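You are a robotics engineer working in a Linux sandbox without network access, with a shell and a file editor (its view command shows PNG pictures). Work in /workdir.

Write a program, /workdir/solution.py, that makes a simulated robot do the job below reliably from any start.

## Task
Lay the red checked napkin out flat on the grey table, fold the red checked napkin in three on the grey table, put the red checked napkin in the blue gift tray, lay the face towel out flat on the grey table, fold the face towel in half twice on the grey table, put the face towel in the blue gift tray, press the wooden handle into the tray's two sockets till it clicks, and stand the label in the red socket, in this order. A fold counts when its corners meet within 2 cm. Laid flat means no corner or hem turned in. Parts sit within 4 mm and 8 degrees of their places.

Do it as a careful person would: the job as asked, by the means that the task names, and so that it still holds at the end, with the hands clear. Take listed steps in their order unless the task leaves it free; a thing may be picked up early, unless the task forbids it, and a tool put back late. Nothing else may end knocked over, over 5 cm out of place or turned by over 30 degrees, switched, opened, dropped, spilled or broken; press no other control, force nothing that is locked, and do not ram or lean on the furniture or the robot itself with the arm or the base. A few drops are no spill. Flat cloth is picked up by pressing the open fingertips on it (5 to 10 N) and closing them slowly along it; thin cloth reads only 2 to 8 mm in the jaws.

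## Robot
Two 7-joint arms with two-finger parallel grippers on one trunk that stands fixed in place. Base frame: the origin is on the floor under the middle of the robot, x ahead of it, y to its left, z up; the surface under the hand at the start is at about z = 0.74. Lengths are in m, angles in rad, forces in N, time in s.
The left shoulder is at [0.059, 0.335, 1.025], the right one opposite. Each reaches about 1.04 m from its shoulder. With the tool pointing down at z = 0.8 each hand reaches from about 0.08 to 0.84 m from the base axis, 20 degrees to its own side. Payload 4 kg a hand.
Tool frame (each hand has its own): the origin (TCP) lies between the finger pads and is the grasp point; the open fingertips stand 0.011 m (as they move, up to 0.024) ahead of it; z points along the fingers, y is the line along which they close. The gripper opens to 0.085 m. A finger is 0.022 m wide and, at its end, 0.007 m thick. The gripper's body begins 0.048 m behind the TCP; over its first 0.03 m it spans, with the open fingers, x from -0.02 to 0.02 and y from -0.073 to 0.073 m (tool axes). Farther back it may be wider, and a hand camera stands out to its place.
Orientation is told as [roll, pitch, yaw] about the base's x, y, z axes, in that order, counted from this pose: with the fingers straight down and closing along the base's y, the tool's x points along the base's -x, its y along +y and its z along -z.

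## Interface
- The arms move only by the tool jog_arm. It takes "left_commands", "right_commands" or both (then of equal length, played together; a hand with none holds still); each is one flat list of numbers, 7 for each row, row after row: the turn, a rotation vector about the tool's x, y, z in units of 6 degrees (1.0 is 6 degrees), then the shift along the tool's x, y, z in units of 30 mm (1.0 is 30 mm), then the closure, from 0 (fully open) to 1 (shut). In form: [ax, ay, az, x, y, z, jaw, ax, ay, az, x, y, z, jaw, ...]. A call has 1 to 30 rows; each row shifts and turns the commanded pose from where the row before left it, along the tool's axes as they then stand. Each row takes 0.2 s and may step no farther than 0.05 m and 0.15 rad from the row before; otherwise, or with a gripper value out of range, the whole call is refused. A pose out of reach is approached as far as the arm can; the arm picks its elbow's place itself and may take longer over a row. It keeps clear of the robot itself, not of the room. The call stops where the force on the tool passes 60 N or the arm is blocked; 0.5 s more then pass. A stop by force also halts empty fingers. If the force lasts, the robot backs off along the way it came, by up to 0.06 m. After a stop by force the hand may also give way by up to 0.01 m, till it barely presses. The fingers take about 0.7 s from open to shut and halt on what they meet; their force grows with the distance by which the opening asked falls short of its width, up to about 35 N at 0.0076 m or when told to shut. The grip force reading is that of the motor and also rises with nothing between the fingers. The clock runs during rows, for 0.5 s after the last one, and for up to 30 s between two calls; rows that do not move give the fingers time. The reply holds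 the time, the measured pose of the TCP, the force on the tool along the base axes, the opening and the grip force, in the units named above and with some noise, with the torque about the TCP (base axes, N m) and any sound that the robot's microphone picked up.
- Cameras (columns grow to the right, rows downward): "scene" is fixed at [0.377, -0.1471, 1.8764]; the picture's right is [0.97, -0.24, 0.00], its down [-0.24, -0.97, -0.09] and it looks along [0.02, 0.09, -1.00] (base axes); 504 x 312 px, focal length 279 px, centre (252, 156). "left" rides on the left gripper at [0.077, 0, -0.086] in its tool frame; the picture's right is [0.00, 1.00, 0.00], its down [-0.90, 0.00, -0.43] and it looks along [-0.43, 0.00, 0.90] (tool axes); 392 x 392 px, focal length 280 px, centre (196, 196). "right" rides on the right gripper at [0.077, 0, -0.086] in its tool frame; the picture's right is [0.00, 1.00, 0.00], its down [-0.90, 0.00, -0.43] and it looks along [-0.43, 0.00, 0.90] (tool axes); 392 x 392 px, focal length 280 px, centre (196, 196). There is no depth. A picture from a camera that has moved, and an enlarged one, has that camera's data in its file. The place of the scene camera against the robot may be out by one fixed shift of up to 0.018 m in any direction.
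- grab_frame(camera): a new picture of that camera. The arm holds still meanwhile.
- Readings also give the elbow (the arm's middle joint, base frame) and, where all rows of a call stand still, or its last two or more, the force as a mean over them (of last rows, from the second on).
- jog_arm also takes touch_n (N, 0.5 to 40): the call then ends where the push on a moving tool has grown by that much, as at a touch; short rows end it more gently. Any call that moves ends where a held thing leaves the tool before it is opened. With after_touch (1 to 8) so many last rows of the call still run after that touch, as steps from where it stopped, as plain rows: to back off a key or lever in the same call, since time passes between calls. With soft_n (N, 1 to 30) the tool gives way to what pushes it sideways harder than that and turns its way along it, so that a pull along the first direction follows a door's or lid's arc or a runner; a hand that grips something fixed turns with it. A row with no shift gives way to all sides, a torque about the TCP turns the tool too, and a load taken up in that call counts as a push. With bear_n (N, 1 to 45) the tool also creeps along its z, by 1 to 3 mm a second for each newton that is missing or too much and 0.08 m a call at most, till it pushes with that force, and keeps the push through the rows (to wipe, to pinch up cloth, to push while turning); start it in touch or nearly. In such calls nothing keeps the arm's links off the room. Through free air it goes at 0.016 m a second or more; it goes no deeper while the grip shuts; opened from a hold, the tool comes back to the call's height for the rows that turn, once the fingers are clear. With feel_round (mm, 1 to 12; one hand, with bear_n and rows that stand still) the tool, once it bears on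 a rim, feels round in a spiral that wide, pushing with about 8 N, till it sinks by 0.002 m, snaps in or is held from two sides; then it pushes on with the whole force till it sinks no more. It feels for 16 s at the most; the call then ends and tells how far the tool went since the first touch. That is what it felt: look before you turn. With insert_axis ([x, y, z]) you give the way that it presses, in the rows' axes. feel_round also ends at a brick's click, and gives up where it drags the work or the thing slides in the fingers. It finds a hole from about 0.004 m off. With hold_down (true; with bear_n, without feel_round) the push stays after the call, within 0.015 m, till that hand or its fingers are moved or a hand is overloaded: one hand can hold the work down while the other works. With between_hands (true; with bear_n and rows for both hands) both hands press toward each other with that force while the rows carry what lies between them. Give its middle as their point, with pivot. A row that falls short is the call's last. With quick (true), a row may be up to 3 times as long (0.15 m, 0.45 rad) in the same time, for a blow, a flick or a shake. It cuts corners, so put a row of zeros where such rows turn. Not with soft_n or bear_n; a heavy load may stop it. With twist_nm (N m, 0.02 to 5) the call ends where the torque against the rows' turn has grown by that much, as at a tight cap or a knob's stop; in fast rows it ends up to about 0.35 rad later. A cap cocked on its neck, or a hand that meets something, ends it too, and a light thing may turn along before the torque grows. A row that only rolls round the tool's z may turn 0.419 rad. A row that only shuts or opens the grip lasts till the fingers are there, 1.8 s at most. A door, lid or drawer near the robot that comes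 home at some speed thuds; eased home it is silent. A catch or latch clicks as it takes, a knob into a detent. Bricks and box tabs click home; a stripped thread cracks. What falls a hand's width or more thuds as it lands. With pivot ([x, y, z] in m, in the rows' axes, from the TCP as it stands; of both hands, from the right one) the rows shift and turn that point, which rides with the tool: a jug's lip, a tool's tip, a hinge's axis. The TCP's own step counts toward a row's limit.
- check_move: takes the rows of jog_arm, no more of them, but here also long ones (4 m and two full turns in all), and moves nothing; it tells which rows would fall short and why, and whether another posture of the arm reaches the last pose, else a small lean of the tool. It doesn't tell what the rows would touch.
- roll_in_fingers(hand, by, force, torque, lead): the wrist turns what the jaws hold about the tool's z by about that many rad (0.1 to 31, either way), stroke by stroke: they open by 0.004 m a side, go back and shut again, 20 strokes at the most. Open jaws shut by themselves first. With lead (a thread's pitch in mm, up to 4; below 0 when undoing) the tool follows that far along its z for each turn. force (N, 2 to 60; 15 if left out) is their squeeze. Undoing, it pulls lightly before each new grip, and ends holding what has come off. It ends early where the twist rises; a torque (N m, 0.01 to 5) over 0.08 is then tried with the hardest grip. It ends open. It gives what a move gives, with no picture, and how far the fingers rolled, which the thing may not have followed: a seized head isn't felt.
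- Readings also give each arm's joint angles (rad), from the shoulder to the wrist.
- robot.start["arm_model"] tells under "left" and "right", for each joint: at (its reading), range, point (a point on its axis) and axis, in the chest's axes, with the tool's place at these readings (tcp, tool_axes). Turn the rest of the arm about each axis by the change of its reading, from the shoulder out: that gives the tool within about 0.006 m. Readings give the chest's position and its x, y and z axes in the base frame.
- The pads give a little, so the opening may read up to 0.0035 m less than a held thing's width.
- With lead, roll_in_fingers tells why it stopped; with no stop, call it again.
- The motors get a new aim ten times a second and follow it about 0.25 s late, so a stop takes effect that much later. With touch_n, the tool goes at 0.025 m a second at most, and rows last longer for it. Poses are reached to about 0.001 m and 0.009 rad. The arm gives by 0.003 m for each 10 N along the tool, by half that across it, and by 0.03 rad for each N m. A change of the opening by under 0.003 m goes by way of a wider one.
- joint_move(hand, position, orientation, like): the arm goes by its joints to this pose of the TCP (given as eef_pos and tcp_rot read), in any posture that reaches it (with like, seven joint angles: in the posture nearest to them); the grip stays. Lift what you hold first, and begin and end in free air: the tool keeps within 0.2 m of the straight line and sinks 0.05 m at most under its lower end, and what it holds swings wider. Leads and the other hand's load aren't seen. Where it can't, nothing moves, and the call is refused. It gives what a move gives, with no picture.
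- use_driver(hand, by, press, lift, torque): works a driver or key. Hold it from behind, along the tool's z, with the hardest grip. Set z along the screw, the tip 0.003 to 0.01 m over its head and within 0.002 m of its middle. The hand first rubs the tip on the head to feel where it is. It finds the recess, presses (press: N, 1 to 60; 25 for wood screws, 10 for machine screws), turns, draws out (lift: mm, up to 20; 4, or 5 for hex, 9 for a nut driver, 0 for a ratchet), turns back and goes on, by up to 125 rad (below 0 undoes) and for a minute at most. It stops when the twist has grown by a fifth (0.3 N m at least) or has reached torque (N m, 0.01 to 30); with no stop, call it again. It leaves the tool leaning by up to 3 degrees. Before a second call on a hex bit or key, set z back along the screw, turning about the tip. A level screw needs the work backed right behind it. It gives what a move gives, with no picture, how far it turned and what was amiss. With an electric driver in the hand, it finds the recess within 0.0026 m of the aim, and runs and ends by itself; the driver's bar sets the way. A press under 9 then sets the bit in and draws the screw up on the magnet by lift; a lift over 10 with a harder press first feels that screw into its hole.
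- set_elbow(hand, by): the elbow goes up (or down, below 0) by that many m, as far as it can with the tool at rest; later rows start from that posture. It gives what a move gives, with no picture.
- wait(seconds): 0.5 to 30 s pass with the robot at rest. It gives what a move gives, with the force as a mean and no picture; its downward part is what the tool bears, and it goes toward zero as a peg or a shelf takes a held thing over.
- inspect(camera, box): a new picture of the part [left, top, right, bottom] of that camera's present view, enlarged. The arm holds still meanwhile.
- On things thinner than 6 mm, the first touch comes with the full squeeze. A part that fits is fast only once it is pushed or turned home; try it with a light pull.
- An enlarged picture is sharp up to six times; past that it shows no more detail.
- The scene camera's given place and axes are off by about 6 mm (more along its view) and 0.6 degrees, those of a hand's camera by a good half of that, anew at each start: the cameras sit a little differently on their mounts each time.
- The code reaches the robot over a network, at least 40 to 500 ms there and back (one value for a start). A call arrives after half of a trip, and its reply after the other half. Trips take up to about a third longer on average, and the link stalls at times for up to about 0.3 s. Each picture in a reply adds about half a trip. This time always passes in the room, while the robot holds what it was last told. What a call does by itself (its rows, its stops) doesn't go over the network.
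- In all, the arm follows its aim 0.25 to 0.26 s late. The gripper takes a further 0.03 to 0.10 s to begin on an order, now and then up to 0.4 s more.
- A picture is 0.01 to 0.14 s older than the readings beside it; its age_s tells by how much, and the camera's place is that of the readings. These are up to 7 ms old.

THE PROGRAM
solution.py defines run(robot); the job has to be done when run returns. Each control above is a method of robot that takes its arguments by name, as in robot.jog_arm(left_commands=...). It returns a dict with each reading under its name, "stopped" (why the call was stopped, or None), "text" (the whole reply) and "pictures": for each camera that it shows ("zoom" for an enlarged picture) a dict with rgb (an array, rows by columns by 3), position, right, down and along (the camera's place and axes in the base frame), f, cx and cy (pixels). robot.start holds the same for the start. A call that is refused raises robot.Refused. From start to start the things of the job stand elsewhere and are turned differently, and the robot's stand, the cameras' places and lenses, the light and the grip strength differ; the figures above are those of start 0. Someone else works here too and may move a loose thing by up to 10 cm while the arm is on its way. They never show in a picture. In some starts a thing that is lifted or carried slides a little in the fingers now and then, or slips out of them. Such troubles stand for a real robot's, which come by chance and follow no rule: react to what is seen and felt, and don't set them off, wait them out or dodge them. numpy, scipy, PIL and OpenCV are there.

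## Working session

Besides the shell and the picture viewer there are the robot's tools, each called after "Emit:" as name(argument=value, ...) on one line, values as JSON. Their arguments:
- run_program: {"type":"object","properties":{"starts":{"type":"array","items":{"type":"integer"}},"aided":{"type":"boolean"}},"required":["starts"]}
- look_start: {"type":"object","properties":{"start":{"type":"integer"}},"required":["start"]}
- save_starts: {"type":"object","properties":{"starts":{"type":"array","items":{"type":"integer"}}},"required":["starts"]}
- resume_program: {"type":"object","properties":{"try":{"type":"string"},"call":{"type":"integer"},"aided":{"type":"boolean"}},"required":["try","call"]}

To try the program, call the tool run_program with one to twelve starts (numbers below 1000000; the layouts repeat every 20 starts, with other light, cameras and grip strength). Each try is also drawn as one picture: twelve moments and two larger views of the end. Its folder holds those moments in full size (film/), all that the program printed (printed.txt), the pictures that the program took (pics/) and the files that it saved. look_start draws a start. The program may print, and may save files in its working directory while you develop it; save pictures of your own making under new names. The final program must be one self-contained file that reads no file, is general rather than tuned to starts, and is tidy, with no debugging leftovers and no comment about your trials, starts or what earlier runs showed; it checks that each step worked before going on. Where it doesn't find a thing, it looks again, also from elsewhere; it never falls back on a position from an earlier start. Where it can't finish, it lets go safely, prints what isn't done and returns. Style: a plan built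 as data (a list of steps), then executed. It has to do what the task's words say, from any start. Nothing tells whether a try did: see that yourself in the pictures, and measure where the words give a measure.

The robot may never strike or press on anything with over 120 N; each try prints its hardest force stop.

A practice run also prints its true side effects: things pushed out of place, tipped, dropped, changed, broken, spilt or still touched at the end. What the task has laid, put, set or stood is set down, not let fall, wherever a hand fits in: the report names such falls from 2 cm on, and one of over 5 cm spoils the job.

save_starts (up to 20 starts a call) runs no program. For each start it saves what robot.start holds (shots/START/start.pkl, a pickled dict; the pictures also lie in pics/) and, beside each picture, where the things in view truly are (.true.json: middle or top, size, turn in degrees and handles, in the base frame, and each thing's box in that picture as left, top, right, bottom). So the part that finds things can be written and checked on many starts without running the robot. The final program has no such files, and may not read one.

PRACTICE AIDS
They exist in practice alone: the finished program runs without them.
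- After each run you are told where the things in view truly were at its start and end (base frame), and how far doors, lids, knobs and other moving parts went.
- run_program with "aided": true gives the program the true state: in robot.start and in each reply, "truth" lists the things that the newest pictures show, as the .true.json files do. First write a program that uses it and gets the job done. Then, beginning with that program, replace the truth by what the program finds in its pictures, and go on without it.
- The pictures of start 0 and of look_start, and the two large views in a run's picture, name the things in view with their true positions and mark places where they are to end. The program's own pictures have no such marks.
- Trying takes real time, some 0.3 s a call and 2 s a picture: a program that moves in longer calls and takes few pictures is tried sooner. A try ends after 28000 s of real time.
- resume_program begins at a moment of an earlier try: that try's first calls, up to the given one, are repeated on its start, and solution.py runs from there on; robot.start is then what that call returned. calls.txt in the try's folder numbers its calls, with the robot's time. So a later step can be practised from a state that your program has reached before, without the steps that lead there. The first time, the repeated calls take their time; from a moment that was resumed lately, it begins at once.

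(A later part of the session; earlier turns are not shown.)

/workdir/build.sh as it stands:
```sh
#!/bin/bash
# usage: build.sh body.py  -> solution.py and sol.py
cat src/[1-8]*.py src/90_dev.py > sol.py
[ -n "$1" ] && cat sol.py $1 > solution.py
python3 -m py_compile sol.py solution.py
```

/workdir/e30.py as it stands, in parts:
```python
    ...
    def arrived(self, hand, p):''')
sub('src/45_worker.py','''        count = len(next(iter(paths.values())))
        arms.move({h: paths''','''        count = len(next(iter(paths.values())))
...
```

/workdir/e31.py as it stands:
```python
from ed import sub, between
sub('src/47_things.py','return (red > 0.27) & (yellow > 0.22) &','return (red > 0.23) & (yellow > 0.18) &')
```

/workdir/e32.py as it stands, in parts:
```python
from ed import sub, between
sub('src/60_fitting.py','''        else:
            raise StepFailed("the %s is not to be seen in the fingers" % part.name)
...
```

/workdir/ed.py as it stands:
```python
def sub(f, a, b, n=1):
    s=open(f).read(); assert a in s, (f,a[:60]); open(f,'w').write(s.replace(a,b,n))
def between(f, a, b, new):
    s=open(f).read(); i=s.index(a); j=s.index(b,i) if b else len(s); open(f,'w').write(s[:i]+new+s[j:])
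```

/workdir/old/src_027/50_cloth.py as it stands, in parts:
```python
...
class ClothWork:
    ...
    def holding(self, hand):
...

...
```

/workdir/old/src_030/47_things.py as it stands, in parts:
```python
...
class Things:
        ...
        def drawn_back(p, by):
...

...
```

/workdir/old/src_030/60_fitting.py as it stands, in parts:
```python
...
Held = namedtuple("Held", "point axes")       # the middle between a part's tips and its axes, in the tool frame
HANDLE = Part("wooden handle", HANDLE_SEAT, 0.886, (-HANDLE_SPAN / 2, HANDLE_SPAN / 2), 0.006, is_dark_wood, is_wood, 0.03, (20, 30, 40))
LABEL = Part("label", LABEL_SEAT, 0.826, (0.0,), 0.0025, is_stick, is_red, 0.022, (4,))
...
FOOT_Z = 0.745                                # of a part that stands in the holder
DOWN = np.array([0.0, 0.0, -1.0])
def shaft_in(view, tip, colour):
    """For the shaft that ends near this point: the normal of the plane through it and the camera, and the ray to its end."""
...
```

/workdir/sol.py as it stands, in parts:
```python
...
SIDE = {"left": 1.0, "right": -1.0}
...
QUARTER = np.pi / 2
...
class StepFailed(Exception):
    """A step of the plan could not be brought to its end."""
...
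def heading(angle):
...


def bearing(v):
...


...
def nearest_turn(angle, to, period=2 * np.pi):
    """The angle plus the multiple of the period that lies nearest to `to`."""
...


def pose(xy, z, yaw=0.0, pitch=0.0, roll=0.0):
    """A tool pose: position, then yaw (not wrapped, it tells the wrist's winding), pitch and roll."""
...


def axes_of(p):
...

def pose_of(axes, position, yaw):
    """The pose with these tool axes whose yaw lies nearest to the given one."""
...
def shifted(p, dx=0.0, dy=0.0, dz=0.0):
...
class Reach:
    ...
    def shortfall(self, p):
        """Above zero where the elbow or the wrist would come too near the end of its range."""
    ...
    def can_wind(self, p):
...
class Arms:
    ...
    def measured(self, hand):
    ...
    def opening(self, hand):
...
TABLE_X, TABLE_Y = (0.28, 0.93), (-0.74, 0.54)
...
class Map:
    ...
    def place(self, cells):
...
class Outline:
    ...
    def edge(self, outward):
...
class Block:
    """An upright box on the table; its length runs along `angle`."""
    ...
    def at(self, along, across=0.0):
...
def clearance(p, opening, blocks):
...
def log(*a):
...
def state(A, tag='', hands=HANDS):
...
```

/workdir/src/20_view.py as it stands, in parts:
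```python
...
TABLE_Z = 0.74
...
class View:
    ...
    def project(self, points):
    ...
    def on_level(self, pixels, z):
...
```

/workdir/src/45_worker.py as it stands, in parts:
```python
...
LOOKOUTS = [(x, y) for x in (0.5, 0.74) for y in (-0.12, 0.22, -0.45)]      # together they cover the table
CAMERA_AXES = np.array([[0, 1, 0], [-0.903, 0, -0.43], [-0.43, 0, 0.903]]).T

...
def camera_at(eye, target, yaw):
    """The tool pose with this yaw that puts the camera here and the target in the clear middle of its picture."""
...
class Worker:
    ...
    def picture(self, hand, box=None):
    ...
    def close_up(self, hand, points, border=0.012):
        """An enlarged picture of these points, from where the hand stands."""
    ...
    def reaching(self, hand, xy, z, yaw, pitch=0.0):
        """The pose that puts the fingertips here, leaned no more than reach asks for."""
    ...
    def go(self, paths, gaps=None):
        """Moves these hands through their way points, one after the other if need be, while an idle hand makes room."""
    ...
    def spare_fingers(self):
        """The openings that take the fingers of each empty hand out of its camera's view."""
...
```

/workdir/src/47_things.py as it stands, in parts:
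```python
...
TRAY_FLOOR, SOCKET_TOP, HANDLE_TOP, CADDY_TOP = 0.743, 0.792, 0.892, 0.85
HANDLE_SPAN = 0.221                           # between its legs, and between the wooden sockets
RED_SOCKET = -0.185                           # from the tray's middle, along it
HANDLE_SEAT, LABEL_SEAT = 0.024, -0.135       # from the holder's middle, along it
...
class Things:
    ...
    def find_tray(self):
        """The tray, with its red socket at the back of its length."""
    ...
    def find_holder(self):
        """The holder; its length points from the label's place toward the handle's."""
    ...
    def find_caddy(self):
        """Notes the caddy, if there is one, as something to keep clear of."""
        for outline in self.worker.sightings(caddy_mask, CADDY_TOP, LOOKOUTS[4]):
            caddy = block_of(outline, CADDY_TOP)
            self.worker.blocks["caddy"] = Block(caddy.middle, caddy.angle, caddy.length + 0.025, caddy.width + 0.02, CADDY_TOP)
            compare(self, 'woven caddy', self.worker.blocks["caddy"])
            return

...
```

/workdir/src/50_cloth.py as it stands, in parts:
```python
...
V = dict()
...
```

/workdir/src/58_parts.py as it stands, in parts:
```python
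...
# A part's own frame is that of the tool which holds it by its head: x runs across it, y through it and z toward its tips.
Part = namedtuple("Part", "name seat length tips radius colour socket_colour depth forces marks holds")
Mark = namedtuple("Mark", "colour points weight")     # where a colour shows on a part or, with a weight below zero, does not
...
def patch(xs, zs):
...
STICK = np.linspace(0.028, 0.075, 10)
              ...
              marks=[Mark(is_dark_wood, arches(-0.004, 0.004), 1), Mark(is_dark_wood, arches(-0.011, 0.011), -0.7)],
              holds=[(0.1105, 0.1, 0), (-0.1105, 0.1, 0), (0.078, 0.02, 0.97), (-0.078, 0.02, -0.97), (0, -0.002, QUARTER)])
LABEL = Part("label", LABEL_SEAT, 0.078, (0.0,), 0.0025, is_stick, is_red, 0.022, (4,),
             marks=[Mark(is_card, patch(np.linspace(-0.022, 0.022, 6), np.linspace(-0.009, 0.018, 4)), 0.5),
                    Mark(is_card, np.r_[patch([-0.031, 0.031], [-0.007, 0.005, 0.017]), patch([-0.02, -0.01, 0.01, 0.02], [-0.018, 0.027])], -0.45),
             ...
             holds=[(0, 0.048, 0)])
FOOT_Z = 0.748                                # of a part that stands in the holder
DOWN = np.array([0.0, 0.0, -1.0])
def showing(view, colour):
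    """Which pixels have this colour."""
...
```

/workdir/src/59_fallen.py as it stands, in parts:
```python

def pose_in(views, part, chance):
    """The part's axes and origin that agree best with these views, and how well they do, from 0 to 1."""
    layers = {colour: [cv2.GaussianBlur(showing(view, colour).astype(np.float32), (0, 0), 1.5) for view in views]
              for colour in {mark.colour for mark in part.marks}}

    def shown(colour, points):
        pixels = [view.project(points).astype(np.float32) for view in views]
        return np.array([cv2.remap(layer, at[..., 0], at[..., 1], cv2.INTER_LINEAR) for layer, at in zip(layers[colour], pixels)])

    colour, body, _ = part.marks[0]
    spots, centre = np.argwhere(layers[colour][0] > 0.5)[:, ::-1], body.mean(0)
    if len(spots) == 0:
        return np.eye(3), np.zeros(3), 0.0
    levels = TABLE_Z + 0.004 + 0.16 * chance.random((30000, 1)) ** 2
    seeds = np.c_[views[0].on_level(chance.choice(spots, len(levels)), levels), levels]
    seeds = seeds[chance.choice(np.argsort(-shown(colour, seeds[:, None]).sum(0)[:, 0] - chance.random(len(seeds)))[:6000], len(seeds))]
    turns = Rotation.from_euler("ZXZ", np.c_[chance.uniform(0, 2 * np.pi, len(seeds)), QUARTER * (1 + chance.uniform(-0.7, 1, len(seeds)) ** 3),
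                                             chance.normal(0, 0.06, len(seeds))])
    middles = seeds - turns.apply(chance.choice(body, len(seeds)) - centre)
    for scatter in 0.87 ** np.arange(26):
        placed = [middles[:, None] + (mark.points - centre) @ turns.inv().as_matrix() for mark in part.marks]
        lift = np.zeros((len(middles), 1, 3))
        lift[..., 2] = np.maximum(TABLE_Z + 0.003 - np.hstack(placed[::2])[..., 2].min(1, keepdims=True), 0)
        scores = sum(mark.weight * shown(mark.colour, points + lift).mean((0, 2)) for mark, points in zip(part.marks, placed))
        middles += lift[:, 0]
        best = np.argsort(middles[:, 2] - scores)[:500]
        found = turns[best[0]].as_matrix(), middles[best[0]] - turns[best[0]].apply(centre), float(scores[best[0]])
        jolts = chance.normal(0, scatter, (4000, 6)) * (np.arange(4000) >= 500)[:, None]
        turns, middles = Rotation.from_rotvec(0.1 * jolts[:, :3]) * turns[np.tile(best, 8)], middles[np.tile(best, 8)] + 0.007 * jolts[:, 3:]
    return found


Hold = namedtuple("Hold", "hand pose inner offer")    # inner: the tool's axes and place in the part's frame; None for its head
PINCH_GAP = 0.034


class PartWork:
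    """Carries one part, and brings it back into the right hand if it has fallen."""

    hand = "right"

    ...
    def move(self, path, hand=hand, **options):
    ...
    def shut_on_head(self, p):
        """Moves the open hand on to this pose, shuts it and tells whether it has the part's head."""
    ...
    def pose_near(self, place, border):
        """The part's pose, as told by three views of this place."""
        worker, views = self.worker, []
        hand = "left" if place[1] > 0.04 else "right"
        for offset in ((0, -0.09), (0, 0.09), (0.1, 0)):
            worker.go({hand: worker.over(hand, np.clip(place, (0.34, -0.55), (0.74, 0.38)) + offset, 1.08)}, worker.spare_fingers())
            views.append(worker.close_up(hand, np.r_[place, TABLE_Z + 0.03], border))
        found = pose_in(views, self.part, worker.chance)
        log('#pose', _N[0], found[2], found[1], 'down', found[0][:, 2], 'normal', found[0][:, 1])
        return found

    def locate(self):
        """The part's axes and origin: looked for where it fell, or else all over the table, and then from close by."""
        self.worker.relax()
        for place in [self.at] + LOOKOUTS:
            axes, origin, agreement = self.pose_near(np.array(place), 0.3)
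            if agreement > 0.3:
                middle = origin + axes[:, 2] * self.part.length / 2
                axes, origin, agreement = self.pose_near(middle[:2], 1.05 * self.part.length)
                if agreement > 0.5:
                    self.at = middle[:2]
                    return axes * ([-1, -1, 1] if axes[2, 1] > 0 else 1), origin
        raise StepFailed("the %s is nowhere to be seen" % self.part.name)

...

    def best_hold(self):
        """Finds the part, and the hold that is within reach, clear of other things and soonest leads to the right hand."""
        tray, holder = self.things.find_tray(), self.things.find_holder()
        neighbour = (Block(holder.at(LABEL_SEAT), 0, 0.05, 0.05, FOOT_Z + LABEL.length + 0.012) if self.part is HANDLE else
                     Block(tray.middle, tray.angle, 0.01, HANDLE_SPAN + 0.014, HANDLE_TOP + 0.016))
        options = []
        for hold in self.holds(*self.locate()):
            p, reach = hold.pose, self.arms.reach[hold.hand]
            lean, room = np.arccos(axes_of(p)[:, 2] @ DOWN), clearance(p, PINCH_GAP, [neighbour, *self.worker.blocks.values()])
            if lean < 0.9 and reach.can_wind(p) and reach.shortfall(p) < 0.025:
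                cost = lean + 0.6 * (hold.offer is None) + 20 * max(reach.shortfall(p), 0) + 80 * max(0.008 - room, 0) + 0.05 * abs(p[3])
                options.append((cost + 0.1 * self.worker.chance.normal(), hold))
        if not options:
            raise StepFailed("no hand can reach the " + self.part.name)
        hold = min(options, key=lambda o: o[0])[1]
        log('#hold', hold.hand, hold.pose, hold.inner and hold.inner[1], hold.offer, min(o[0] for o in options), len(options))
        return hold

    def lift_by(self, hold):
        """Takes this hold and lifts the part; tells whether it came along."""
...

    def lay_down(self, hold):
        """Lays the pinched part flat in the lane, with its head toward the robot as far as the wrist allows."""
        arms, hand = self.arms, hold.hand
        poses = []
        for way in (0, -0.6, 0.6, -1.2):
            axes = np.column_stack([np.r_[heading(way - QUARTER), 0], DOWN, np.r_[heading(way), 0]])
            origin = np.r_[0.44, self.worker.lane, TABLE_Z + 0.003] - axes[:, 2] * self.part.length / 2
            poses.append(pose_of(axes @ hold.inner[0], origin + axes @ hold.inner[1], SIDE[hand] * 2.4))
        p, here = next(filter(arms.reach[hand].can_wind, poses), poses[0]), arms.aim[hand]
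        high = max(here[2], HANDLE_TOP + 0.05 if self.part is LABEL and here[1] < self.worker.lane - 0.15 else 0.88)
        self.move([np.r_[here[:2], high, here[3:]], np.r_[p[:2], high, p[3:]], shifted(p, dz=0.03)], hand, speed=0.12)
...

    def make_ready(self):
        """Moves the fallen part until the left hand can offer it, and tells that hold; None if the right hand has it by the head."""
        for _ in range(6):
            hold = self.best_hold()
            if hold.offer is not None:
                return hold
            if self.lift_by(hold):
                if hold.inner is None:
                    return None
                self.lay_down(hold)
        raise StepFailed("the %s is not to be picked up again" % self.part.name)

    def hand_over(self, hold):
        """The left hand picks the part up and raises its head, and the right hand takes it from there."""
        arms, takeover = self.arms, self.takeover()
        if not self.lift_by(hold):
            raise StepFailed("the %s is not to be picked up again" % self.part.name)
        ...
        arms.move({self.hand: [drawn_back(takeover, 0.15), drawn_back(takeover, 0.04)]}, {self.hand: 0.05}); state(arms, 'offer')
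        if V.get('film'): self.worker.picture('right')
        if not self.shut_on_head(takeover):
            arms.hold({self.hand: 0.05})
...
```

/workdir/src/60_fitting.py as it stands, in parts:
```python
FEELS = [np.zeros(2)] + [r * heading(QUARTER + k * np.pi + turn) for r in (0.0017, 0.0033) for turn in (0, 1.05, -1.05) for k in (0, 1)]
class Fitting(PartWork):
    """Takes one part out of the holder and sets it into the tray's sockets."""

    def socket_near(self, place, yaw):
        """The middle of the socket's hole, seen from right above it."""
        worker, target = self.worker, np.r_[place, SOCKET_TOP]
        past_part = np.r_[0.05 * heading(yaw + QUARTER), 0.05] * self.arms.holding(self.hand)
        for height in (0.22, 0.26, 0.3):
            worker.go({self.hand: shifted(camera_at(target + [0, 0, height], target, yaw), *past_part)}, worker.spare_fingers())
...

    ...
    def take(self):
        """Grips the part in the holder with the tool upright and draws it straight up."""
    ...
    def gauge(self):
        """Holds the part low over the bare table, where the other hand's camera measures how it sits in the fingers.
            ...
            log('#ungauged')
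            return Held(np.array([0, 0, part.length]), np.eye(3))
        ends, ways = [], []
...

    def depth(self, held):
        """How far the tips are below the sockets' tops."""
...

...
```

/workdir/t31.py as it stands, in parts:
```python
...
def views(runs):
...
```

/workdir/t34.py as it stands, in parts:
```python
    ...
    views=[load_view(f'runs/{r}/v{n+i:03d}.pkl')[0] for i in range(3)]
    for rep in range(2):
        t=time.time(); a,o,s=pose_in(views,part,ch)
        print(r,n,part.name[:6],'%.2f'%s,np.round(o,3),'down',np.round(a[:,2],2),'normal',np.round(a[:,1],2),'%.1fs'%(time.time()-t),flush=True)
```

```bash
cd /workdir; python3 - <<'E'
from ed import *
f='src/59_fallen.py'
between(f,"def pose_in(","Hold = namedtuple",
'''def pose_in(views, part, chance):
    """The part's axes and origin that agree best with these views, and how well they do, from 0 to 1."""
    def blurred(images, by):
        return [cv2.GaussianBlur(image.astype(np.float32), (0, 0), by) for image in images]

    def shown(images, points):
        pixels = [view.project(points).astype(np.float32) for view in views]
        return np.array([cv2.remap(image, at[..., 0], at[..., 1], cv2.INTER_LINEAR) for image, at in zip(images, pixels)])

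    def settled(turns, middles):
        """The best of the poses that a swarm finds which starts from these."""
        for scatter in 0.84 ** np.arange(21):
            placed = [middles[:, None] + (mark.points - centre) @ turns.inv().as_matrix() for mark in part.marks]
            lift = np.zeros((len(middles), 1, 3))
            lift[..., 2] = np.maximum(TABLE_Z + 0.003 - np.hstack(placed[::2])[..., 2].min(1, keepdims=True), 0)
            scores = sum(mark.weight * shown(layers[mark.colour], points + lift).mean((0, 2)) for mark, points in zip(part.marks, placed))
            middles = middles + lift[:, 0]
            best = np.tile(np.argsort(-scores)[:200], 8)
            found = turns[best[0]].as_matrix(), middles[best[0]] - turns[best[0]].apply(centre), float(scores[best[0]])
            jolts = chance.normal(0, scatter, (len(best), 6)) * (np.arange(len(best)) >= 200)[:, None]
            turns, middles = Rotation.from_rotvec(0.1 * jolts[:, :3]) * turns[best], middles[best] + 0.005 * jolts[:, 3:]
        return found

    layers = {colour: blurred([showing(view, colour) for view in views], 1.2) for colour in {mark.colour for mark in part.marks}}
    colour, body, _ = part.marks[0]
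    scale = np.linalg.norm(np.diff(views[0].project(np.c_[views[0].on_level([[196, 196]] * 2, TABLE_Z) + [[0, 0], [0, 1e-3]], [TABLE_Z] * 2]), axis=0))
    slender = [layer - wide for layer, wide in zip(layers[colour], blurred(layers[colour], 1500 * part.radius * scale))]
    spots, centre = np.argwhere(slender[0] > 0.25)[:, ::-1], body.mean(0)
    if len(spots) == 0:
        return np.eye(3), np.zeros(3), 0.0
    levels = TABLE_Z + 0.004 + 0.16 * chance.random((30000, 1)) ** 1.5
    seeds = np.c_[views[0].on_level(chance.choice(spots, len(levels)), levels), levels]
    seeds, count, found = seeds[np.argsort(-shown(slender, seeds[:, None]).min(0)[:, 0])[:800]], 12000, []
    for rest in part.rests:
        slant = QUARTER * np.array(rest) + chance.uniform(-1, 1, (count, 2)) ** 3 * [0.5, 0.3]
        turns = Rotation.from_euler("ZXZ", np.c_[chance.uniform(0, 2 * np.pi, count), slant])
        found.append(settled(turns, chance.choice(seeds, count) - turns.apply(chance.choice(body, count) - centre)))
    return max(found, key=lambda f: f[2])


''')
f='src/58_parts.py'
sub(f,'depth forces marks holds")','depth forces marks rests holds")')
sub(f,"              holds=[(0.1105","              rests=[(1, 0), (1.3, 0), (2, 0)],\n              holds=[(0.1105")
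between(f,"             marks=[Mark(is_card","FOOT_Z =",
'''             marks=[Mark(is_stick, patch([0], STICK), 0.6), Mark(is_stick, np.vstack([AXIS + d for d in AROUND]), -0.55),
                    Mark(is_card, patch(np.linspace(-0.022, 0.022, 6), np.linspace(-0.009, 0.018, 4)), 0.4),
                    Mark(is_card, np.r_[patch([-0.031, 0.031], [-0.007, 0.005, 0.017]), patch([-0.02, -0.01, 0.01, 0.02], [-0.018, 0.027])], -0.3)],
             rests=[(1, 0), (1.3, 0), (2, 0), (0, 0), (1.2, 1)],
             holds=[(0, 0.048, 0)])
''')
sub(f,"Mark(is_stick, np.vstack([AXIS + d for d in AROUND]), -0.55)","Mark(is_stick, patch([-0.007, 0.007], STICK), -0.55)")
E
sed -n 1,89p src/20_view.py | head -60; ./build.sh; time python3 t34.py
```

```text
# -------------------------------------------------------------------- vision

TABLE_Z = 0.74
TABLE_X, TABLE_Y = (0.28, 0.93), (-0.74, 0.54)
CELL = 0.001                                  # m for each cell of a map


def tones_of(rgb):
    """For each pixel how red it is against green, how yellow against blue, and how light, all as logarithms."""
    red, green, blue = np.moveaxis(np.log(cv2.GaussianBlur(rgb, (0, 0), 0.8) + 4), -1, 0)
    return np.stack([red - green, green - blue, green], -1)


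class View:
    """A picture with its camera."""

    def __init__(self, picture):
        self.rgb = np.asarray(picture["rgb"], np.float32)
        self.eye = np.array(picture["position"], float)
        self.axes = Rotation.from_matrix(np.column_stack([picture[k] for k in ("right", "down", "along")])).as_matrix()
        self.f = picture["f"]
        self.centre = np.array([picture["cx"], picture["cy"]]) - 0.5
        self.free = np.ones(self.rgb.shape[:2], np.uint8)

    def remounted(self, error):
        view = copy.copy(self)
        view.eye = self.eye + self.axes @ error[:3]
        view.axes = self.axes @ Rotation.from_rotvec(error[3:]).as_matrix()
        return view

    def blank_fingers(self, tool, opening):
        """Marks the pixels that the camera's own gripper covers."""
        for side in (1, -1):
            points = [(x, side * y, z) for x, z, ys in ((0.013, tip_reach(opening) + 0.001, (-0.002, 0.010)),
                                                        (-0.013, tip_reach(opening) + 0.001, (-0.002, 0.010)),
                                                        (0.016, -0.035, (-0.006, 0.035)), (0.022, -0.07, (-0.06, 0.05)),
                                                        (-0.022, -0.07, (-0.06, 0.05)))
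                      for y in opening / 2 + np.array(ys)]
            pixels = self.project(tool[:3] + np.array(points) @ axes_of(tool).T)
            cv2.fillConvexPoly(self.free, cv2.convexHull(np.clip(pixels, -5000, 5000).astype(np.int32)), 0)

    def project(self, points):
        local = (np.asarray(points, float) - self.eye) @ self.axes
        return self.centre + self.f * local[..., :2] / np.maximum(local[..., 2:], 1e-6)

    def ray(self, pixels):
        flat = (np.asarray(pixels, float) - self.centre) / self.f
        return np.concatenate([flat, np.ones(flat.shape[:-1] + (1,))], -1) @ self.axes.T

    def on_level(self, pixels, z):
        ray = self.ray(pixels)
        return (self.eye + ray * (z - self.eye[2]) / ray[..., 2:])[..., :2]


class Map:
    """A view laid out on a level plane: rows run along the base's x, columns along its y. Tones are told against the table's grey."""

    def __init__(self, view, z, xs=TABLE_X, ys=TABLE_Y):
031_start6 46 label 0.62 [0.428 0.026 0.752] down [0.03 0.02 1.  ] normal [ 0.86  0.51 -0.03] 5.5s
031_start6 46 label 0.62 [0.428 0.026 0.752] down [0.03 0.02 1.  ] normal [-0.85 -0.53  0.04] 5.7s
031_start0 109 label 0.70 [ 0.489 -0.117  0.767] down [-0.06  0.95 -0.32] normal [ 0.86 -0.12 -0.5 ] 5.9s
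031_start0 109 label 0.70 [ 0.489 -0.115  0.772] down [-0.05  0.92 -0.38] normal [0.53 0.35 0.77] 5.7s
031_start0 106 label 0.55 [ 0.489 -0.113  0.778] down [-0.06  0.88 -0.47] normal [-0.46  0.4   0.8 ] 6.3s
031_start0 106 label 0.55 [ 0.489 -0.113  0.778] down [-0.06  0.88 -0.47] normal [-0.49  0.38  0.78] 7.3s
031_start0 135 label 0.36 [ 0.459 -0.293  0.83 ] down [ 0.36  0.37 -0.85] normal [0.83 0.28 0.48] 7.3s
031_start0 135 label 0.36 [ 0.459 -0.293  0.829] down [ 0.37  0.37 -0.85] normal [0.84 0.27 0.48] 6.7s
031_start3 27 wooden 0.51 [ 0.497 -0.272  0.878] down [ 0.01  0.01 -1.  ] normal [1.   0.   0.01] 5.4s
031_start3 27 wooden 0.51 [ 0.497 -0.272  0.878] down [ 0.01  0.01 -1.  ] normal [-1.   -0.   -0.01] 5.6s
031_start3 52 wooden 0.51 [ 0.498 -0.271  0.878] down [ 0.01  0.01 -1.  ] normal [-1.   -0.   -0.01] 5.8s
031_start3 52 wooden 0.51 [ 0.498 -0.272  0.878] down [ 0.    0.01 -1.  ] normal [1. 0. 0.] 5.7s
031_start3 107 label 0.58 [ 0.636 -0.033  0.752] down [-0.11  0.95  0.3 ] normal [ 0.12 -0.28  0.95] 6.5s
031_start3 107 label 0.57 [ 0.629 -0.023  0.771] down [ 0.15 -0.92 -0.36] normal [ 0.22 -0.33  0.92] 6.5s
031_start3 110 label 0.60 [ 0.636 -0.035  0.754] down [-0.16  0.89  0.43] normal [ 0.19 -0.4   0.9 ] 7.0s
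031_start3 110 label 0.59 [ 0.636 -0.035  0.753] down [-0.16  0.89  0.44] normal [ 0.18 -0.41  0.9 ] 7.0s
031_start4 55 wooden 0.71 [ 0.35  -0.354  0.806] down [ 0.89  0.02 -0.46] normal [0.46 0.02 0.89] 5.7s
031_start4 55 wooden 0.71 [ 0.35  -0.354  0.805] down [ 0.89  0.02 -0.46] normal [0.46 0.02 0.89] 5.4s
031_start4 91 label 0.65 [ 0.35  -0.197  0.743] down [-0.46  0.89  0.01] normal [ 0.01 -0.01  1.  ] 6.1s
031_start4 91 label 0.65 [ 0.35  -0.197  0.743] down [-0.45  0.89  0.02] normal [ 0.01 -0.01  1.  ] 6.3s
031_start0 82 wooden 0.53 [ 0.312 -0.113  0.744] down [ 1.  0. -0.] normal [ 0. -0.  1.] 5.3s
031_start0 82 wooden 0.53 [ 0.312 -0.113  0.743] down [1. 0. 0.] normal [-0. -0.  1.] 5.2s
031_start0 38 wooden 0.66 [ 0.551 -0.165  0.759] down [-0.19 -0.96  0.22] normal [-0.19  0.26  0.95] 5.3s
031_start0 38 wooden 0.66 [ 0.551 -0.165  0.758] down [-0.19 -0.96  0.23] normal [-0.19  0.26  0.95] 5.3s
031_start0 119 label 0.53 [ 0.518 -0.115  0.743] down [-0.5   0.86  0.  ] normal [-0. -0.  1.] 6.1s
031_start0 119 label 0.53 [ 0.518 -0.115  0.743] down [-0.51  0.86 -0.  ] normal [0.01 0.01 1.  ] 6.3s
031_start5 27 wooden 0.56 [ 0.501 -0.415  0.898] down [-0.04 -0.01 -1.  ] normal [ 1.   -0.   -0.04] 5.3s
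031_start5 27 wooden 0.56 [ 0.501 -0.415  0.898] down [-0.04 -0.01 -1.  ] normal [-1.    0.    0.04] 5.7s
031_start0 153 label 0.60 [0.769 0.305 0.811] down [ 0.52  0.07 -0.85] normal [-0.2  -0.96 -0.2 ] 6.7s
031_start0 153 label 0.58 [0.76  0.353 0.831] down [ 0.55  0.15 -0.82] normal [ 0.15 -0.99 -0.08] 6.8s
031_start0 150 label 0.52 [0.818 0.386 0.795] down [-0.59 -0.27  0.77] normal [0.33 0.78 0.53] 7.0s
031_start0 150 label 0.50 [0.762 0.298 0.823] down [ 0.48  0.21 -0.85] normal [ 0.21 -0.97 -0.12] 6.5s
031_start1 52 label 0.35 [ 0.519 -0.325  0.761] down [-0.28  0.56  0.78] normal [ 0.   -0.81  0.59] 6.7s
031_start1 52 label 0.35 [ 0.518 -0.324  0.764] down [-0.28  0.57  0.77] normal [-0.01 -0.8   0.59] 6.6s
031_start1 55 label 0.31 [0.584 0.056 0.758] down [ 0.07 -0.98 -0.2 ] normal [-0.47 -0.21  0.86] 6.5s
031_start1 55 label 0.31 [0.586 0.057 0.752] down [ 0.04 -0.99 -0.12] normal [-0.32 -0.12  0.94] 6.4s
031_start3 30 wooden 0.35 [ 0.496 -0.268  0.88 ] down [ 0.02 -0.02 -1.  ] normal [-1.   -0.   -0.02] 5.9s
031_start3 30 wooden 0.35 [ 0.496 -0.268  0.879] down [ 0.02 -0.02 -1.  ] normal [-1.   -0.   -0.02] 5.7s
real	3m53.715s
user	3m45.036s
sys	0m13.303s
```

```bash
cd /workdir; python3 - <<'E'
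from ed import *
f='src/59_fallen.py'
sub(f,'def pose_in(views, part, chance):\n    """The part\'s axes and origin that agree best with these views, and how well they do, from 0 to 1."""',
 'def pose_in(views, part, place, chance):\n    """The part\'s axes and origin near this place that agree best with these views, and how well they do, from 0 to 1."""')
between(f,"    scale = np.linalg.norm(np.diff(views[0]","    if len(spots) == 0",
'''    width = views[0].f * 2 * part.radius / (views[0].eye[2] - TABLE_Z)
    slender = [layer - wide for layer, wide in zip(layers[colour], blurred(layers[colour], 0.75 * width))]
    spots, centre = np.argwhere(slender[0] > 0.25)[:, ::-1], body.mean(0)
    spots = spots[np.linalg.norm(views[0].on_level(spots, TABLE_Z + 0.03) - place, axis=1) < 0.25]
''')
sub(f,"found = pose_in(views, self.part, worker.chance)","found = pose_in(views, self.part, place, worker.chance)")
sub(f,"if agreement > 0.3:","if agreement > 0.33:")
sub(f,"        for place in [self.at] + LOOKOUTS:","        for place in [self.at] + [p for p in LOOKOUTS if p != CADDY_LOOKOUT]:")
between(f,"    def best_hold(self):","    def lay_down(",
'''    def best_hold(self, axes, origin):
        """The hold that is within reach, clear of other things and soonest leads to the right hand, or None."""
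        tray, holder = self.things.find_tray(), self.things.find_holder()
        neighbour = (Block(holder.at(LABEL_SEAT), 0, 0.05, 0.05, FOOT_Z + LABEL.length + 0.012) if self.part is HANDLE else
                     Block(tray.middle, tray.angle, 0.01, HANDLE_SPAN + 0.014, HANDLE_TOP + 0.016))
        options = []
        for hold in self.holds(axes, origin):
            p, reach = hold.pose, self.arms.reach[hold.hand]
            lean, room = np.arccos(axes_of(p)[:, 2] @ DOWN), clearance(p, PINCH_GAP, [neighbour, *self.worker.blocks.values()])
            if lean < 0.9 and reach.can_wind(p) and reach.shortfall(p) < 0.025:
                cost = lean + 0.6 * (hold.offer is None) + 20 * max(reach.shortfall(p), 0) + 80 * max(0.008 - room, 0) + 0.05 * abs(p[3])
                options.append((cost + 0.1 * self.worker.chance.normal(), hold))
        hold = min(options, key=lambda o: o[0], default=(0, None))[1]
        if hold: log('#hold', hold.hand, hold.pose, hold.inner and hold.inner[1], hold.offer, min(o[0] for o in options), len(options))
        return hold

    def nudge(self, axes, origin):
        """Lays over a part that has come to stand on an edge."""
        top = max((origin + axes @ point for mark in self.part.marks[::2] for point in mark.points), key=lambda p: p[2])
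        way = heading(nearest_turn(bearing(axes[:, 1]), bearing([0.47, self.worker.lane] - top[:2]), np.pi))
        hand, z = "left" if top[1] > 0.04 else "right", max(top[2] - 0.012, TABLE_Z + 0.01)
        start, end = (self.worker.reaching(hand, top[:2] + by * way, z, SIDE[hand] * 0.8) for by in (-0.04, 0.025))
        log('#nudge', start, end)
        if self.worker.go({hand: [shifted(start, dz=0.2), shifted(start, dz=0.04)]}, {hand: 0.004}):
            self.arms.move({hand: [start, end]}, speed=0.025, touch_n=3)
        self.arms.move({hand: shifted(self.arms.aim[hand], dz=0.15)})

    def take_hold(self, hold):
        """Takes this hold and, unless it is that of the head, lifts the part; tells whether the hand has it."""
        arms, hand, p = self.arms, hold.hand, hold.pose
        if self.worker.go({hand: [np.r_[drawn_back(p, 0.06)[:2], 1.04, p[3:]], drawn_back(p, 0.06), drawn_back(p, 0.03)]}, {hand: PINCH_GAP}):
            if hold.inner is None:
                if self.shut_on_head(p):
                    return True
            else:
                if arms.move({hand: drawn_back(p, -0.004)}, speed=0.012, touch_n=2)["stopped"]:
                    arms.move({hand: drawn_back(arms.aim[hand], 0.0012)})
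                state(arms, 'touch', [hand])
                arms.hold({hand: np.r_[0.026, 0.018, 0.012, 0.006, 0, 0]}, 6); state(arms, 'pinched', [hand])
                if abs(arms.opening(hand) - 2 * self.part.radius) < 0.0036 and arms.opening(hand) > 0.002:
                    self.move(shifted(arms.aim[hand], dz=0.03), hand, speed=0.04)
                    self.move(shifted(arms.aim[hand], dz=0.07), hand, speed=0.1); state(arms, 'lifted', [hand])
                    return True
            arms.hold({hand: PINCH_GAP})
        arms.move({hand: shifted(arms.aim[hand], dz=0.15)})
        return False

''')
between(f,"        for _ in range(6):\n            hold = self.best_hold()","        raise StepFailed(\"the %s is not to be picked up again\" % self.part.name)\n\n    def hand_over",
'''        for _ in range(6):
            axes, origin = self.locate()
            hold = self.best_hold(axes, origin)
            if hold is None:
                self.nudge(axes, origin)
            elif hold.offer is not None:
                return hold
            elif self.take_hold(hold):
                if hold.inner is None:
                    return None
                self.lay_down(hold)
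''')
sub(f,"if not self.lift_by(hold):","if not self.take_hold(hold):")
sub(f,"        if V.get('film'): self.worker.picture('right')\n","")
sub('src/45_worker.py',"CAMERA_AXES =","CADDY_LOOKOUT = (0.74, 0.22)\nCAMERA_AXES =")
sub('src/47_things.py',"CADDY_TOP, LOOKOUTS[4])","CADDY_TOP, CADDY_LOOKOUT)")
f='src/60_fitting.py'
sub(f,'''sockets."""

    def socket_near''','''sockets."""

    def __init__(self, things, part):
        super().__init__(things, part)
        self.held = self.as_gripped = Held(np.array([0, 0, part.length]), np.eye(3))

    def socket_near''')
sub(f,"np.r_[0.05 * heading(yaw + QUARTER), 0.05] *","np.r_[0.05 * heading(yaw + QUARTER), 0.1] *")
sub(f,"            return Held(np.array([0, 0, part.length]), np.eye(3))","            return self.as_gripped")
between(f,"    def depth(self, held):",None,
'''    def tips(self):
        tool = self.arms.measured(self.hand)
        return tool[:3] + axes_of(tool) @ self.held.point

    def depth(self):
        """How far the tips are below the sockets' tops."""
        return SOCKET_TOP - self.tips()[2]

    def rise(self):
        self.move(shifted(self.arms.aim[self.hand], dz=self.depth() + 0.03), speed=0.06)

    def feel_in(self, middle, yaw):
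        """Carries the part over, well away from the table's edge, and feels for the sockets with light touches round their place."""
        arms, hand = self.arms, self.hand
        axes = axes_of(pose(middle, 0, yaw)) @ self.held.axes.T
        p = pose_of(axes, np.r_[middle, SOCKET_TOP + 0.009] - axes @ self.held.point, yaw)
        self.rise()
        x, (_, y, z) = max(p[0], TABLE_X[0] + 0.13), arms.aim[hand][:3]
        self.move([np.r_[x, y, z, p[3:]], np.r_[x, p[1], z, p[3:]], np.r_[p[:2], z, p[3:]], p], speed=0.12)
        for offset in FEELS:
            for _ in range(2):
                self.move(arms.aim[hand] + np.clip(shifted(p, *offset) - arms.measured(hand), -0.015, 0.015))
            log('miss', (self.tips() - [*middle, SOCKET_TOP]) * 1000, nearest_turn(arms.measured(hand)[3] - p[3], 0))
            self.move(shifted(arms.aim[hand], dz=-0.016 - self.part.depth), speed=0.015, touch_n=3)
            log('depth', self.depth(), arms.force(hand))
            if self.depth() > 0.006:
                return bool(arms.reading["stopped"])
        return False

    def bring_in(self):
        """Gets the part into the right hand and its tips into the sockets; tells whether they went in."""
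        arms, hand, hold = self.arms, self.hand, None
        if self.loose and not arms.holding(hand):
            hold, self.held = self.make_ready(), self.as_gripped
            seat = self.things.tray.at(RED_SOCKET if self.part is LABEL else 0)
            if not hold and self.depth() > 0.006 and np.linalg.norm(self.tips()[:2] - seat) < 0.009:
                return True
        if arms.holding(hand):
            self.rise()
        sockets, yaw = self.sockets()
        if hold:
            self.hand_over(hold)
        elif not self.loose:
            self.take()
        self.held = self.gauge()
        return self.feel_in(np.mean(sockets, axis=0), yaw)

    def press_home(self, clicks):
        """Presses the part in, harder and with a new grip for as long as no click is heard; tells whether it is home."""
        arms, hand = self.arms, self.hand
        for count, force in enumerate(self.part.forces):
            if count:
                arms.hold({hand: 0.016})
                arms.hold({hand: 0}, 3)
            arms.hold({hand: 0}, 8, bear_n=force)
            log('pressed', force, self.depth(), arms.force(hand))
            if arms.clicks > clicks:
                return True
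        return self.depth() > self.part.depth - 0.005

    def is_seen_in_red_socket(self):
        """Whether the part's straight shaft is seen to stand there."""
        worker, tray = self.worker, self.things.find_tray()
        target = np.r_[tray.at(RED_SOCKET), SOCKET_TOP]
        for turn in (0.6, -0.6, 1.2, -1.2):
            eye = target + np.r_[-0.12 * heading(tray.angle + turn), 0.26]
            if eye[0] > 0.25 and worker.go({self.hand: camera_at(eye, target, -QUARTER)}, worker.spare_fingers()):
                view = worker.close_up(self.hand, target - 0.012 * DOWN, 0.035)
                shaft = shaft_in(view, target, self.part.colour)
                log('seen in', turn, shaft and (np.linalg.norm(np.cross(shaft[1], target - view.eye)), shaft[0][2]))
                if shaft and np.linalg.norm(np.cross(shaft[1], target - view.eye)) < 0.01 and abs(shaft[0][2]) < 0.14:
                    return True
        return False

    def fit(self):
        arms, hand = self.arms, self.hand
        for _ in range(6):
            clicks = arms.clicks
            if self.bring_in():
                home = self.press_home(clicks)
                arms.hold({hand: 0.035})
                arms.move({hand: shifted(arms.aim[hand], dz=0.13)})
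                if home if self.part is HANDLE else self.is_seen_in_red_socket():
                    return
                break
        raise StepFailed("the %s does not go home" % self.part.name)
''')
E
sed -i 's/a,o,s=pose_in(views,part,ch)/pl=views[2].on_level([196,196],0.77)-[0.1*(views[2].f<400),0]; a,o,s=pose_in(views,part,pl,ch)/; s/range(2)/range(1)/' t34.py; ./build.sh; (python3 t34.py 0 1 3 5 6 9 11 > tmp/a.txt &  python3 t34.py 12 13 14 15 16 17 18 > tmp/b.txt; wait); cat tmp/a.txt tmp/b.txt; cat src/50_cloth.py
```

```text
031_start6 46 label 0.62 [0.428 0.026 0.752] down [0.03 0.02 1.  ] normal [-0.84 -0.54  0.04] 6.9s
031_start0 109 label 0.70 [ 0.489 -0.116  0.771] down [-0.06  0.93 -0.35] normal [0.56 0.32 0.76] 7.2s
031_start0 135 label 0.36 [ 0.459 -0.293  0.83 ] down [ 0.36  0.37 -0.86] normal [-0.83 -0.29 -0.47] 7.1s
031_start3 52 wooden 0.51 [ 0.498 -0.271  0.878] down [ 0.  0. -1.] normal [-1. -0. -0.] 5.6s
031_start3 107 label 0.58 [ 0.636 -0.034  0.752] down [-0.09  0.96  0.25] normal [ 0.11 -0.24  0.96] 6.9s
031_start4 91 label 0.65 [ 0.35  -0.197  0.743] down [-0.45  0.89  0.02] normal [ 0.01 -0.01  1.  ] 6.8s
031_start0 38 wooden 0.66 [ 0.551 -0.165  0.759] down [-0.19 -0.96  0.22] normal [-0.2   0.26  0.95] 5.4s
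031_start0 119 label 0.53 [ 0.518 -0.115  0.743] down [-0.5   0.86 -0.  ] normal [0.01 0.   1.  ] 7.3s
031_start5 27 wooden 0.56 [ 0.501 -0.414  0.898] down [-0.03 -0.02 -1.  ] normal [ 1.   -0.   -0.03] 5.7s
031_start0 153 label 0.62 [0.766 0.307 0.816] down [ 0.51  0.03 -0.86] normal [ 0.12 -0.99  0.03] 7.7s
031_start0 150 label 0.51 [0.76  0.359 0.816] down [ 0.48  0.37 -0.79] normal [ 0.24 -0.93 -0.29] 6.7s
031_start1 52 label 0.35 [ 0.519 -0.325  0.76 ] down [-0.28  0.56  0.78] normal [ 0.03 -0.81  0.59] 6.8s
031_start1 55 label 0.32 [0.524 0.179 0.817] down [ 0.13  0.01 -0.99] normal [ 0.73 -0.68  0.09] 6.8s
031_start3 30 wooden 0.35 [ 0.496 -0.269  0.879] down [ 0.02 -0.02 -1.  ] normal [-1.   -0.01 -0.02] 5.5s


# ------------------------------------------------------------ cloth handling

Pinch = namedtuple("Pinch", "gap margin force tilt")      # margin: from the rim to the outer finger's pad
Cloth = namedtuple("Cloth", "name side thickness pinch mask checked")
Grip = namedtuple("Grip", "poses bites pinch")

NAPKIN = Cloth("red checked napkin", 0.263, 0.002, Pinch(0.032, 0.007, 7, 0), napkin_mask, True)
TOWEL = Cloth("face towel", 0.277, 0.004, Pinch(0.03, 0.009, 7, 0), towel_mask, False)
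PRESS = Pinch(0.012, 0.012, 4, 0)
AHEAD, LEFT = np.array([1.0, 0.0]), np.array([0.0, 1.0])
V = dict()


def lean_for(spacing):
    """How far two hands that stand this far apart lean outward, so that their cameras clear each other."""
    return float(np.clip(np.arccos(np.clip((spacing / 2 - 0.01) / 0.13, -1, 1)) - 0.725, 0.0, 0.62))


def side_by_side(middle, z, turn, spacing, twists=(0, 0)):
    """Poses for two hands that lean away from each other; their fingers close along `turn`."""
    poses = {}
    for hand, twist in zip(HANDS, twists):
        lean = lean_for(spacing)
        pitch, roll = np.arctan(np.tan(lean) * np.cos(twist)), np.arcsin(np.sin(lean) * np.sin(twist))
        poses[hand] = fingertips_at(middle + SIDE[hand] * spacing / 2 * heading(turn + QUARTER), z,
                                    turn + SIDE[hand] * QUARTER + twist, pitch, roll)
    return poses


def spot_of(bite, pinch):
    return bite.at + bite.inward * (pinch.gap / 2 + pinch.margin)


class ClothWork:
    """Finding, pinching, lifting and laying one cloth."""

    def __init__(self, things, cloth):
        self.things, self.worker, self.arms, self.cloth = things, things.worker, things.arms, cloth
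        self.at = LOOKOUTS[1]                 # where to look first
        self.outline = None                   # as last seen, till a hand comes near
        self.base = TABLE_Z
        self.parts = (1, 1)                   # into how many parts the folds divide its two sides

    @property
    def layers(self):
        return self.parts[0] * self.parts[1]

    @property
    def lane(self):
        return self.worker.lane

    def top(self):
        return self.base + self.cloth.thickness * self.layers

    def wipe_hands(self):
        """Draws each open hand low over the table, so that cloth that clings to it comes off."""
        for hand in HANDS:
            spots = [fingertips_at((x, self.lane + dy), TABLE_Z + z, SIDE[hand] * 1.2, pitch) for x, dy, z, pitch in
                     ((0.4, 0, 0.25, 0), (0.42, 0, 0.03, 0), (0.5, 0.06, 0.03, 0.4), (0.56, -0.06, 0.03, -0.4), (0.62, 0, 0.03, 0), (0.6, 0, 0.25, 0))]
            self.worker.go({hand: spots}, {hand: FULL_OPENING})

    def look(self):
        """Finds the cloth where it was left, or else anywhere on the table."""
        for _ in range(2):
            for outline in self.worker.sightings(self.cloth.mask, self.top(), self.at):
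                self.outline, self.at = outline, outline.middle
                log('area', outline.area, 'len', np.array([e.length for e in outline.edges()]), 'fault', np.array([e.fault for e in outline.edges()]), 'mid', outline.middle, outline.whole)
                true_corners(self, outline)
                return outline
            self.wipe_hands()
        raise StepFailed("the %s is nowhere to be seen" % self.cloth.name)

    # Choosing how the hands stand.

    def pinch_poses(self, hand, bite, yaw, pinch):
        """The poses with this yaw, upright ones first, in which the hand can pinch the rim here."""
        reach, spot = self.arms.reach[hand], spot_of(bite, pinch)
        if spot[0] - pinch.gap / 2 < TABLE_X[0] + 0.008:
            return []
        z = self.base if pinch.tilt > 0 else self.top()
        roll = pinch.tilt * np.sign(heading(yaw + QUARTER) @ bite.inward)
        poses = [fingertips_at(spot, z, yaw, pitch, roll, pinch.gap) for pitch in (0, 0.15, -0.15, 0.3, -0.3, 0.45, -0.45, 0.6, -0.6)]
        return [p for p in poses if reach.can_wind(p) and max(reach.shortfall(p), reach.shortfall(shifted(p, dz=0.05))) <= 0
                and clearance(p, pinch.gap, self.worker.blocks.values()) > 0.004]

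    def all_pinch_poses(self, hand, bite, pinch):
        yaws = [nearest_turn(bearing(bite.inward) + way * QUARTER, SIDE[hand] * 2.2) for way in (1, -1)]
        return [p for yaw in yaws for p in self.pinch_poses(hand, bite, yaw, pinch)]

    def one_hand_grip(self, bite, pinch, hands=HANDS):
        """The easiest hand and pose to pinch the rim here with fingers that close across it, or None."""
        options = [(3 * abs(p[4]) + 0.15 * abs(p[3]) - SIDE[h] * (p[1] + 0.1) * 3, Grip({h: p}, {h: bite}, pinch))
                   for h in hands if h == "left" or len(hands) == 1 or bite.at[1] < 0.05 for p in self.all_pinch_poses(h, bite, pinch)]
        return min(options, key=lambda o: o[0])[1] if options else None

    def steady_grip(self, bites, pinch, travel, turn=0.0):
        """The easiest poses for two hands to pinch the rim at these places, then go this far and turn this much, or None."""
        options = []
        for order in (bites, bites[::-1]):
            across = order[0].at - order[1].at
            if abs(nearest_turn(bearing(across) - QUARTER, 0)) > 1.95:
                continue
            choices = [[p for p in self.all_pinch_poses(h, b, pinch) if self.arms.reach[h].can_wind(p + [*travel, 0, turn, 0, 0])]
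                       for h, b in zip(HANDS, order)]
            for p, q in itertools.product(*choices):
                short = sum(max(0, self.arms.reach[h].shortfall(shifted(r, *travel, 0.03))) for h, r in zip(HANDS, (p, q)))
                cost = abs(p[4]) + abs(q[4]) + 0.12 * (abs(p[3]) + abs(q[3])) + 8 * short + 0.2 * unit(across)[0]
                options.append((cost, Grip(dict(left=p, right=q), dict(zip(HANDS, order)), pinch)))
        return next((g for _, g in sorted(options, key=lambda o: o[0]) if hands_apart(*g.poses.values(), pinch.gap) > 0.015), None)

    def lifting_grip(self, bites, pinch):
        """The easiest poses for two hands to pinch the rim at these places and bring it side by side, or None."""
        options = []
        for order, way in itertools.product((bites, bites[::-1]), (1, -1)):
            turn = nearest_turn(bearing(spot_of(order[0], pinch) - spot_of(order[1], pinch)) - QUARTER, 0)
            askew = [nearest_turn(bearing(-way * b.inward) - turn, 0) for b in order]
            if abs(turn) > 1.95 or np.abs(askew).sum() > 3.3:
                continue
            choices = [self.pinch_poses(h, b, turn + SIDE[h] * QUARTER + a, pinch) for h, b, a in zip(HANDS, order, askew)]
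            for p, q in sorted(itertools.product(*choices), key=lambda pq: pq[0][4] ** 2 + pq[1][4] ** 2):
                if hands_apart(p, q, pinch.gap) > 0.015:
                    cost = abs(p[4]) + abs(q[4]) + 0.3 * abs(turn) + np.abs(askew).sum()
                    options.append((cost, Grip(dict(left=p, right=q), dict(zip(HANDS, order)), pinch)))
                    break
        return min(options, key=lambda o: o[0])[1] if options else None

    # Taking hold and letting go.

    def press_on(self, poses, pinch):
        """Sets the open fingertips down from just above and presses them on the cloth."""
        self.arms.move({h: shifted(p, dz=-0.002) for h, p in poses.items()}, speed=0.02, touch_n=4)
        self.arms.hold({h: pinch.gap for h in poses}, 3, bear_n=pinch.force)
        state(self.arms, 'touch', list(poses))

    def come_over(self, grip):
        self.outline = None
        return self.worker.go({h: [shifted(p, dz=max(CARRY_Z - p[2], 0.1)), shifted(p, dz=0.012)] for h, p in grip.poses.items()},
                              {h: grip.pinch.gap for h in grip.poses})

    @staticmethod
    def inner_side(grip, hand):
        return np.sign(heading(grip.poses[hand][3] + QUARTER) @ grip.bites[hand].inward)

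    def work_fingers(self, grip, hands, gap, rows=4, **options):
        """Opens or shuts the fingers while the inner ones stand still."""
        arms, tracks, gaps = self.arms, {}, {}
        for hand in hands:
            inward = self.inner_side(grip, hand) * heading(arms.aim[hand][3] + QUARTER)
            gaps[hand] = np.linspace(arms.gap[hand], gap, rows + 1)[1:]
            tracks[hand] = [shifted(arms.aim[hand], *(inward * (arms.gap[hand] - g) / 2)) for g in gaps[hand]]
        arms.play(tracks, gaps, **options)

    def take(self, grip, tries=3, thickness=0.0006):
        """Pinches the cloth and tells whether every hand holds this much of it."""
        arms, pinch, poses = self.arms, grip.pinch, grip.poses
        if not self.come_over(grip):
            return False
        for attempt in range(tries):
            log('pinch', tuple(pinch), attempt)
            self.press_on(poses, pinch)
            self.work_fingers(grip, poses, 0, bear_n=pinch.force)
            state(arms, 'shut', list(poses))
            arms.move({h: shifted(arms.aim[h], *(grip.bites[h].inward * 0.003), 0.012) for h in poses}, speed=0.04)
            state(arms, 'lifted', list(poses))
            poses = {h: shifted(p, *(grip.bites[h].inward * 0.004 * (pinch.margin < 0.02))) for h, p in poses.items() if arms.opening(h) < thickness}
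            if not poses or attempt == tries - 1:
                break
            partly = [h for h in poses if arms.holding(h)]
            if partly:
                arms.move({h: shifted(arms.aim[h], *(grip.bites[h].inward * -0.003), -0.011) for h in partly}, speed=0.04)
                self.press_open(grip, partly)
            pinch = pinch._replace(gap=pinch.gap + 0.004, force=pinch.force + 2)
            poses = {h: p + [0, 0, 0, 0, 0, 0.06 * self.inner_side(grip, h)] for h, p in poses.items()}
            arms.move({h: shifted(p, dz=0.012) for h, p in poses.items()}, {h: pinch.gap for h in poses})
        return not poses

    def let_go(self, hands):
        """Opens the fingers, rises and opens them fully, so that nothing clings to them."""
        arms = self.arms
        arms.hold({h: max(0.04, arms.gap[h]) for h in hands})
        arms.move({h: shifted(arms.aim[h], dz=max(0.0, 0.93 - arms.aim[h][2])) for h in hands})
        arms.hold({h: FULL_OPENING for h in hands})

    def press_open(self, grip, hands):
        """Undoes the pinch: the fingertips press on the cloth again and spread it."""
        self.arms.hold({h: 0 for h in hands}, 3, bear_n=3)
        self.work_fingers(grip, hands, grip.pinch.gap, bear_n=3)
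        self.arms.move({h: shifted(self.arms.aim[h], dz=0.02) for h in hands})
```

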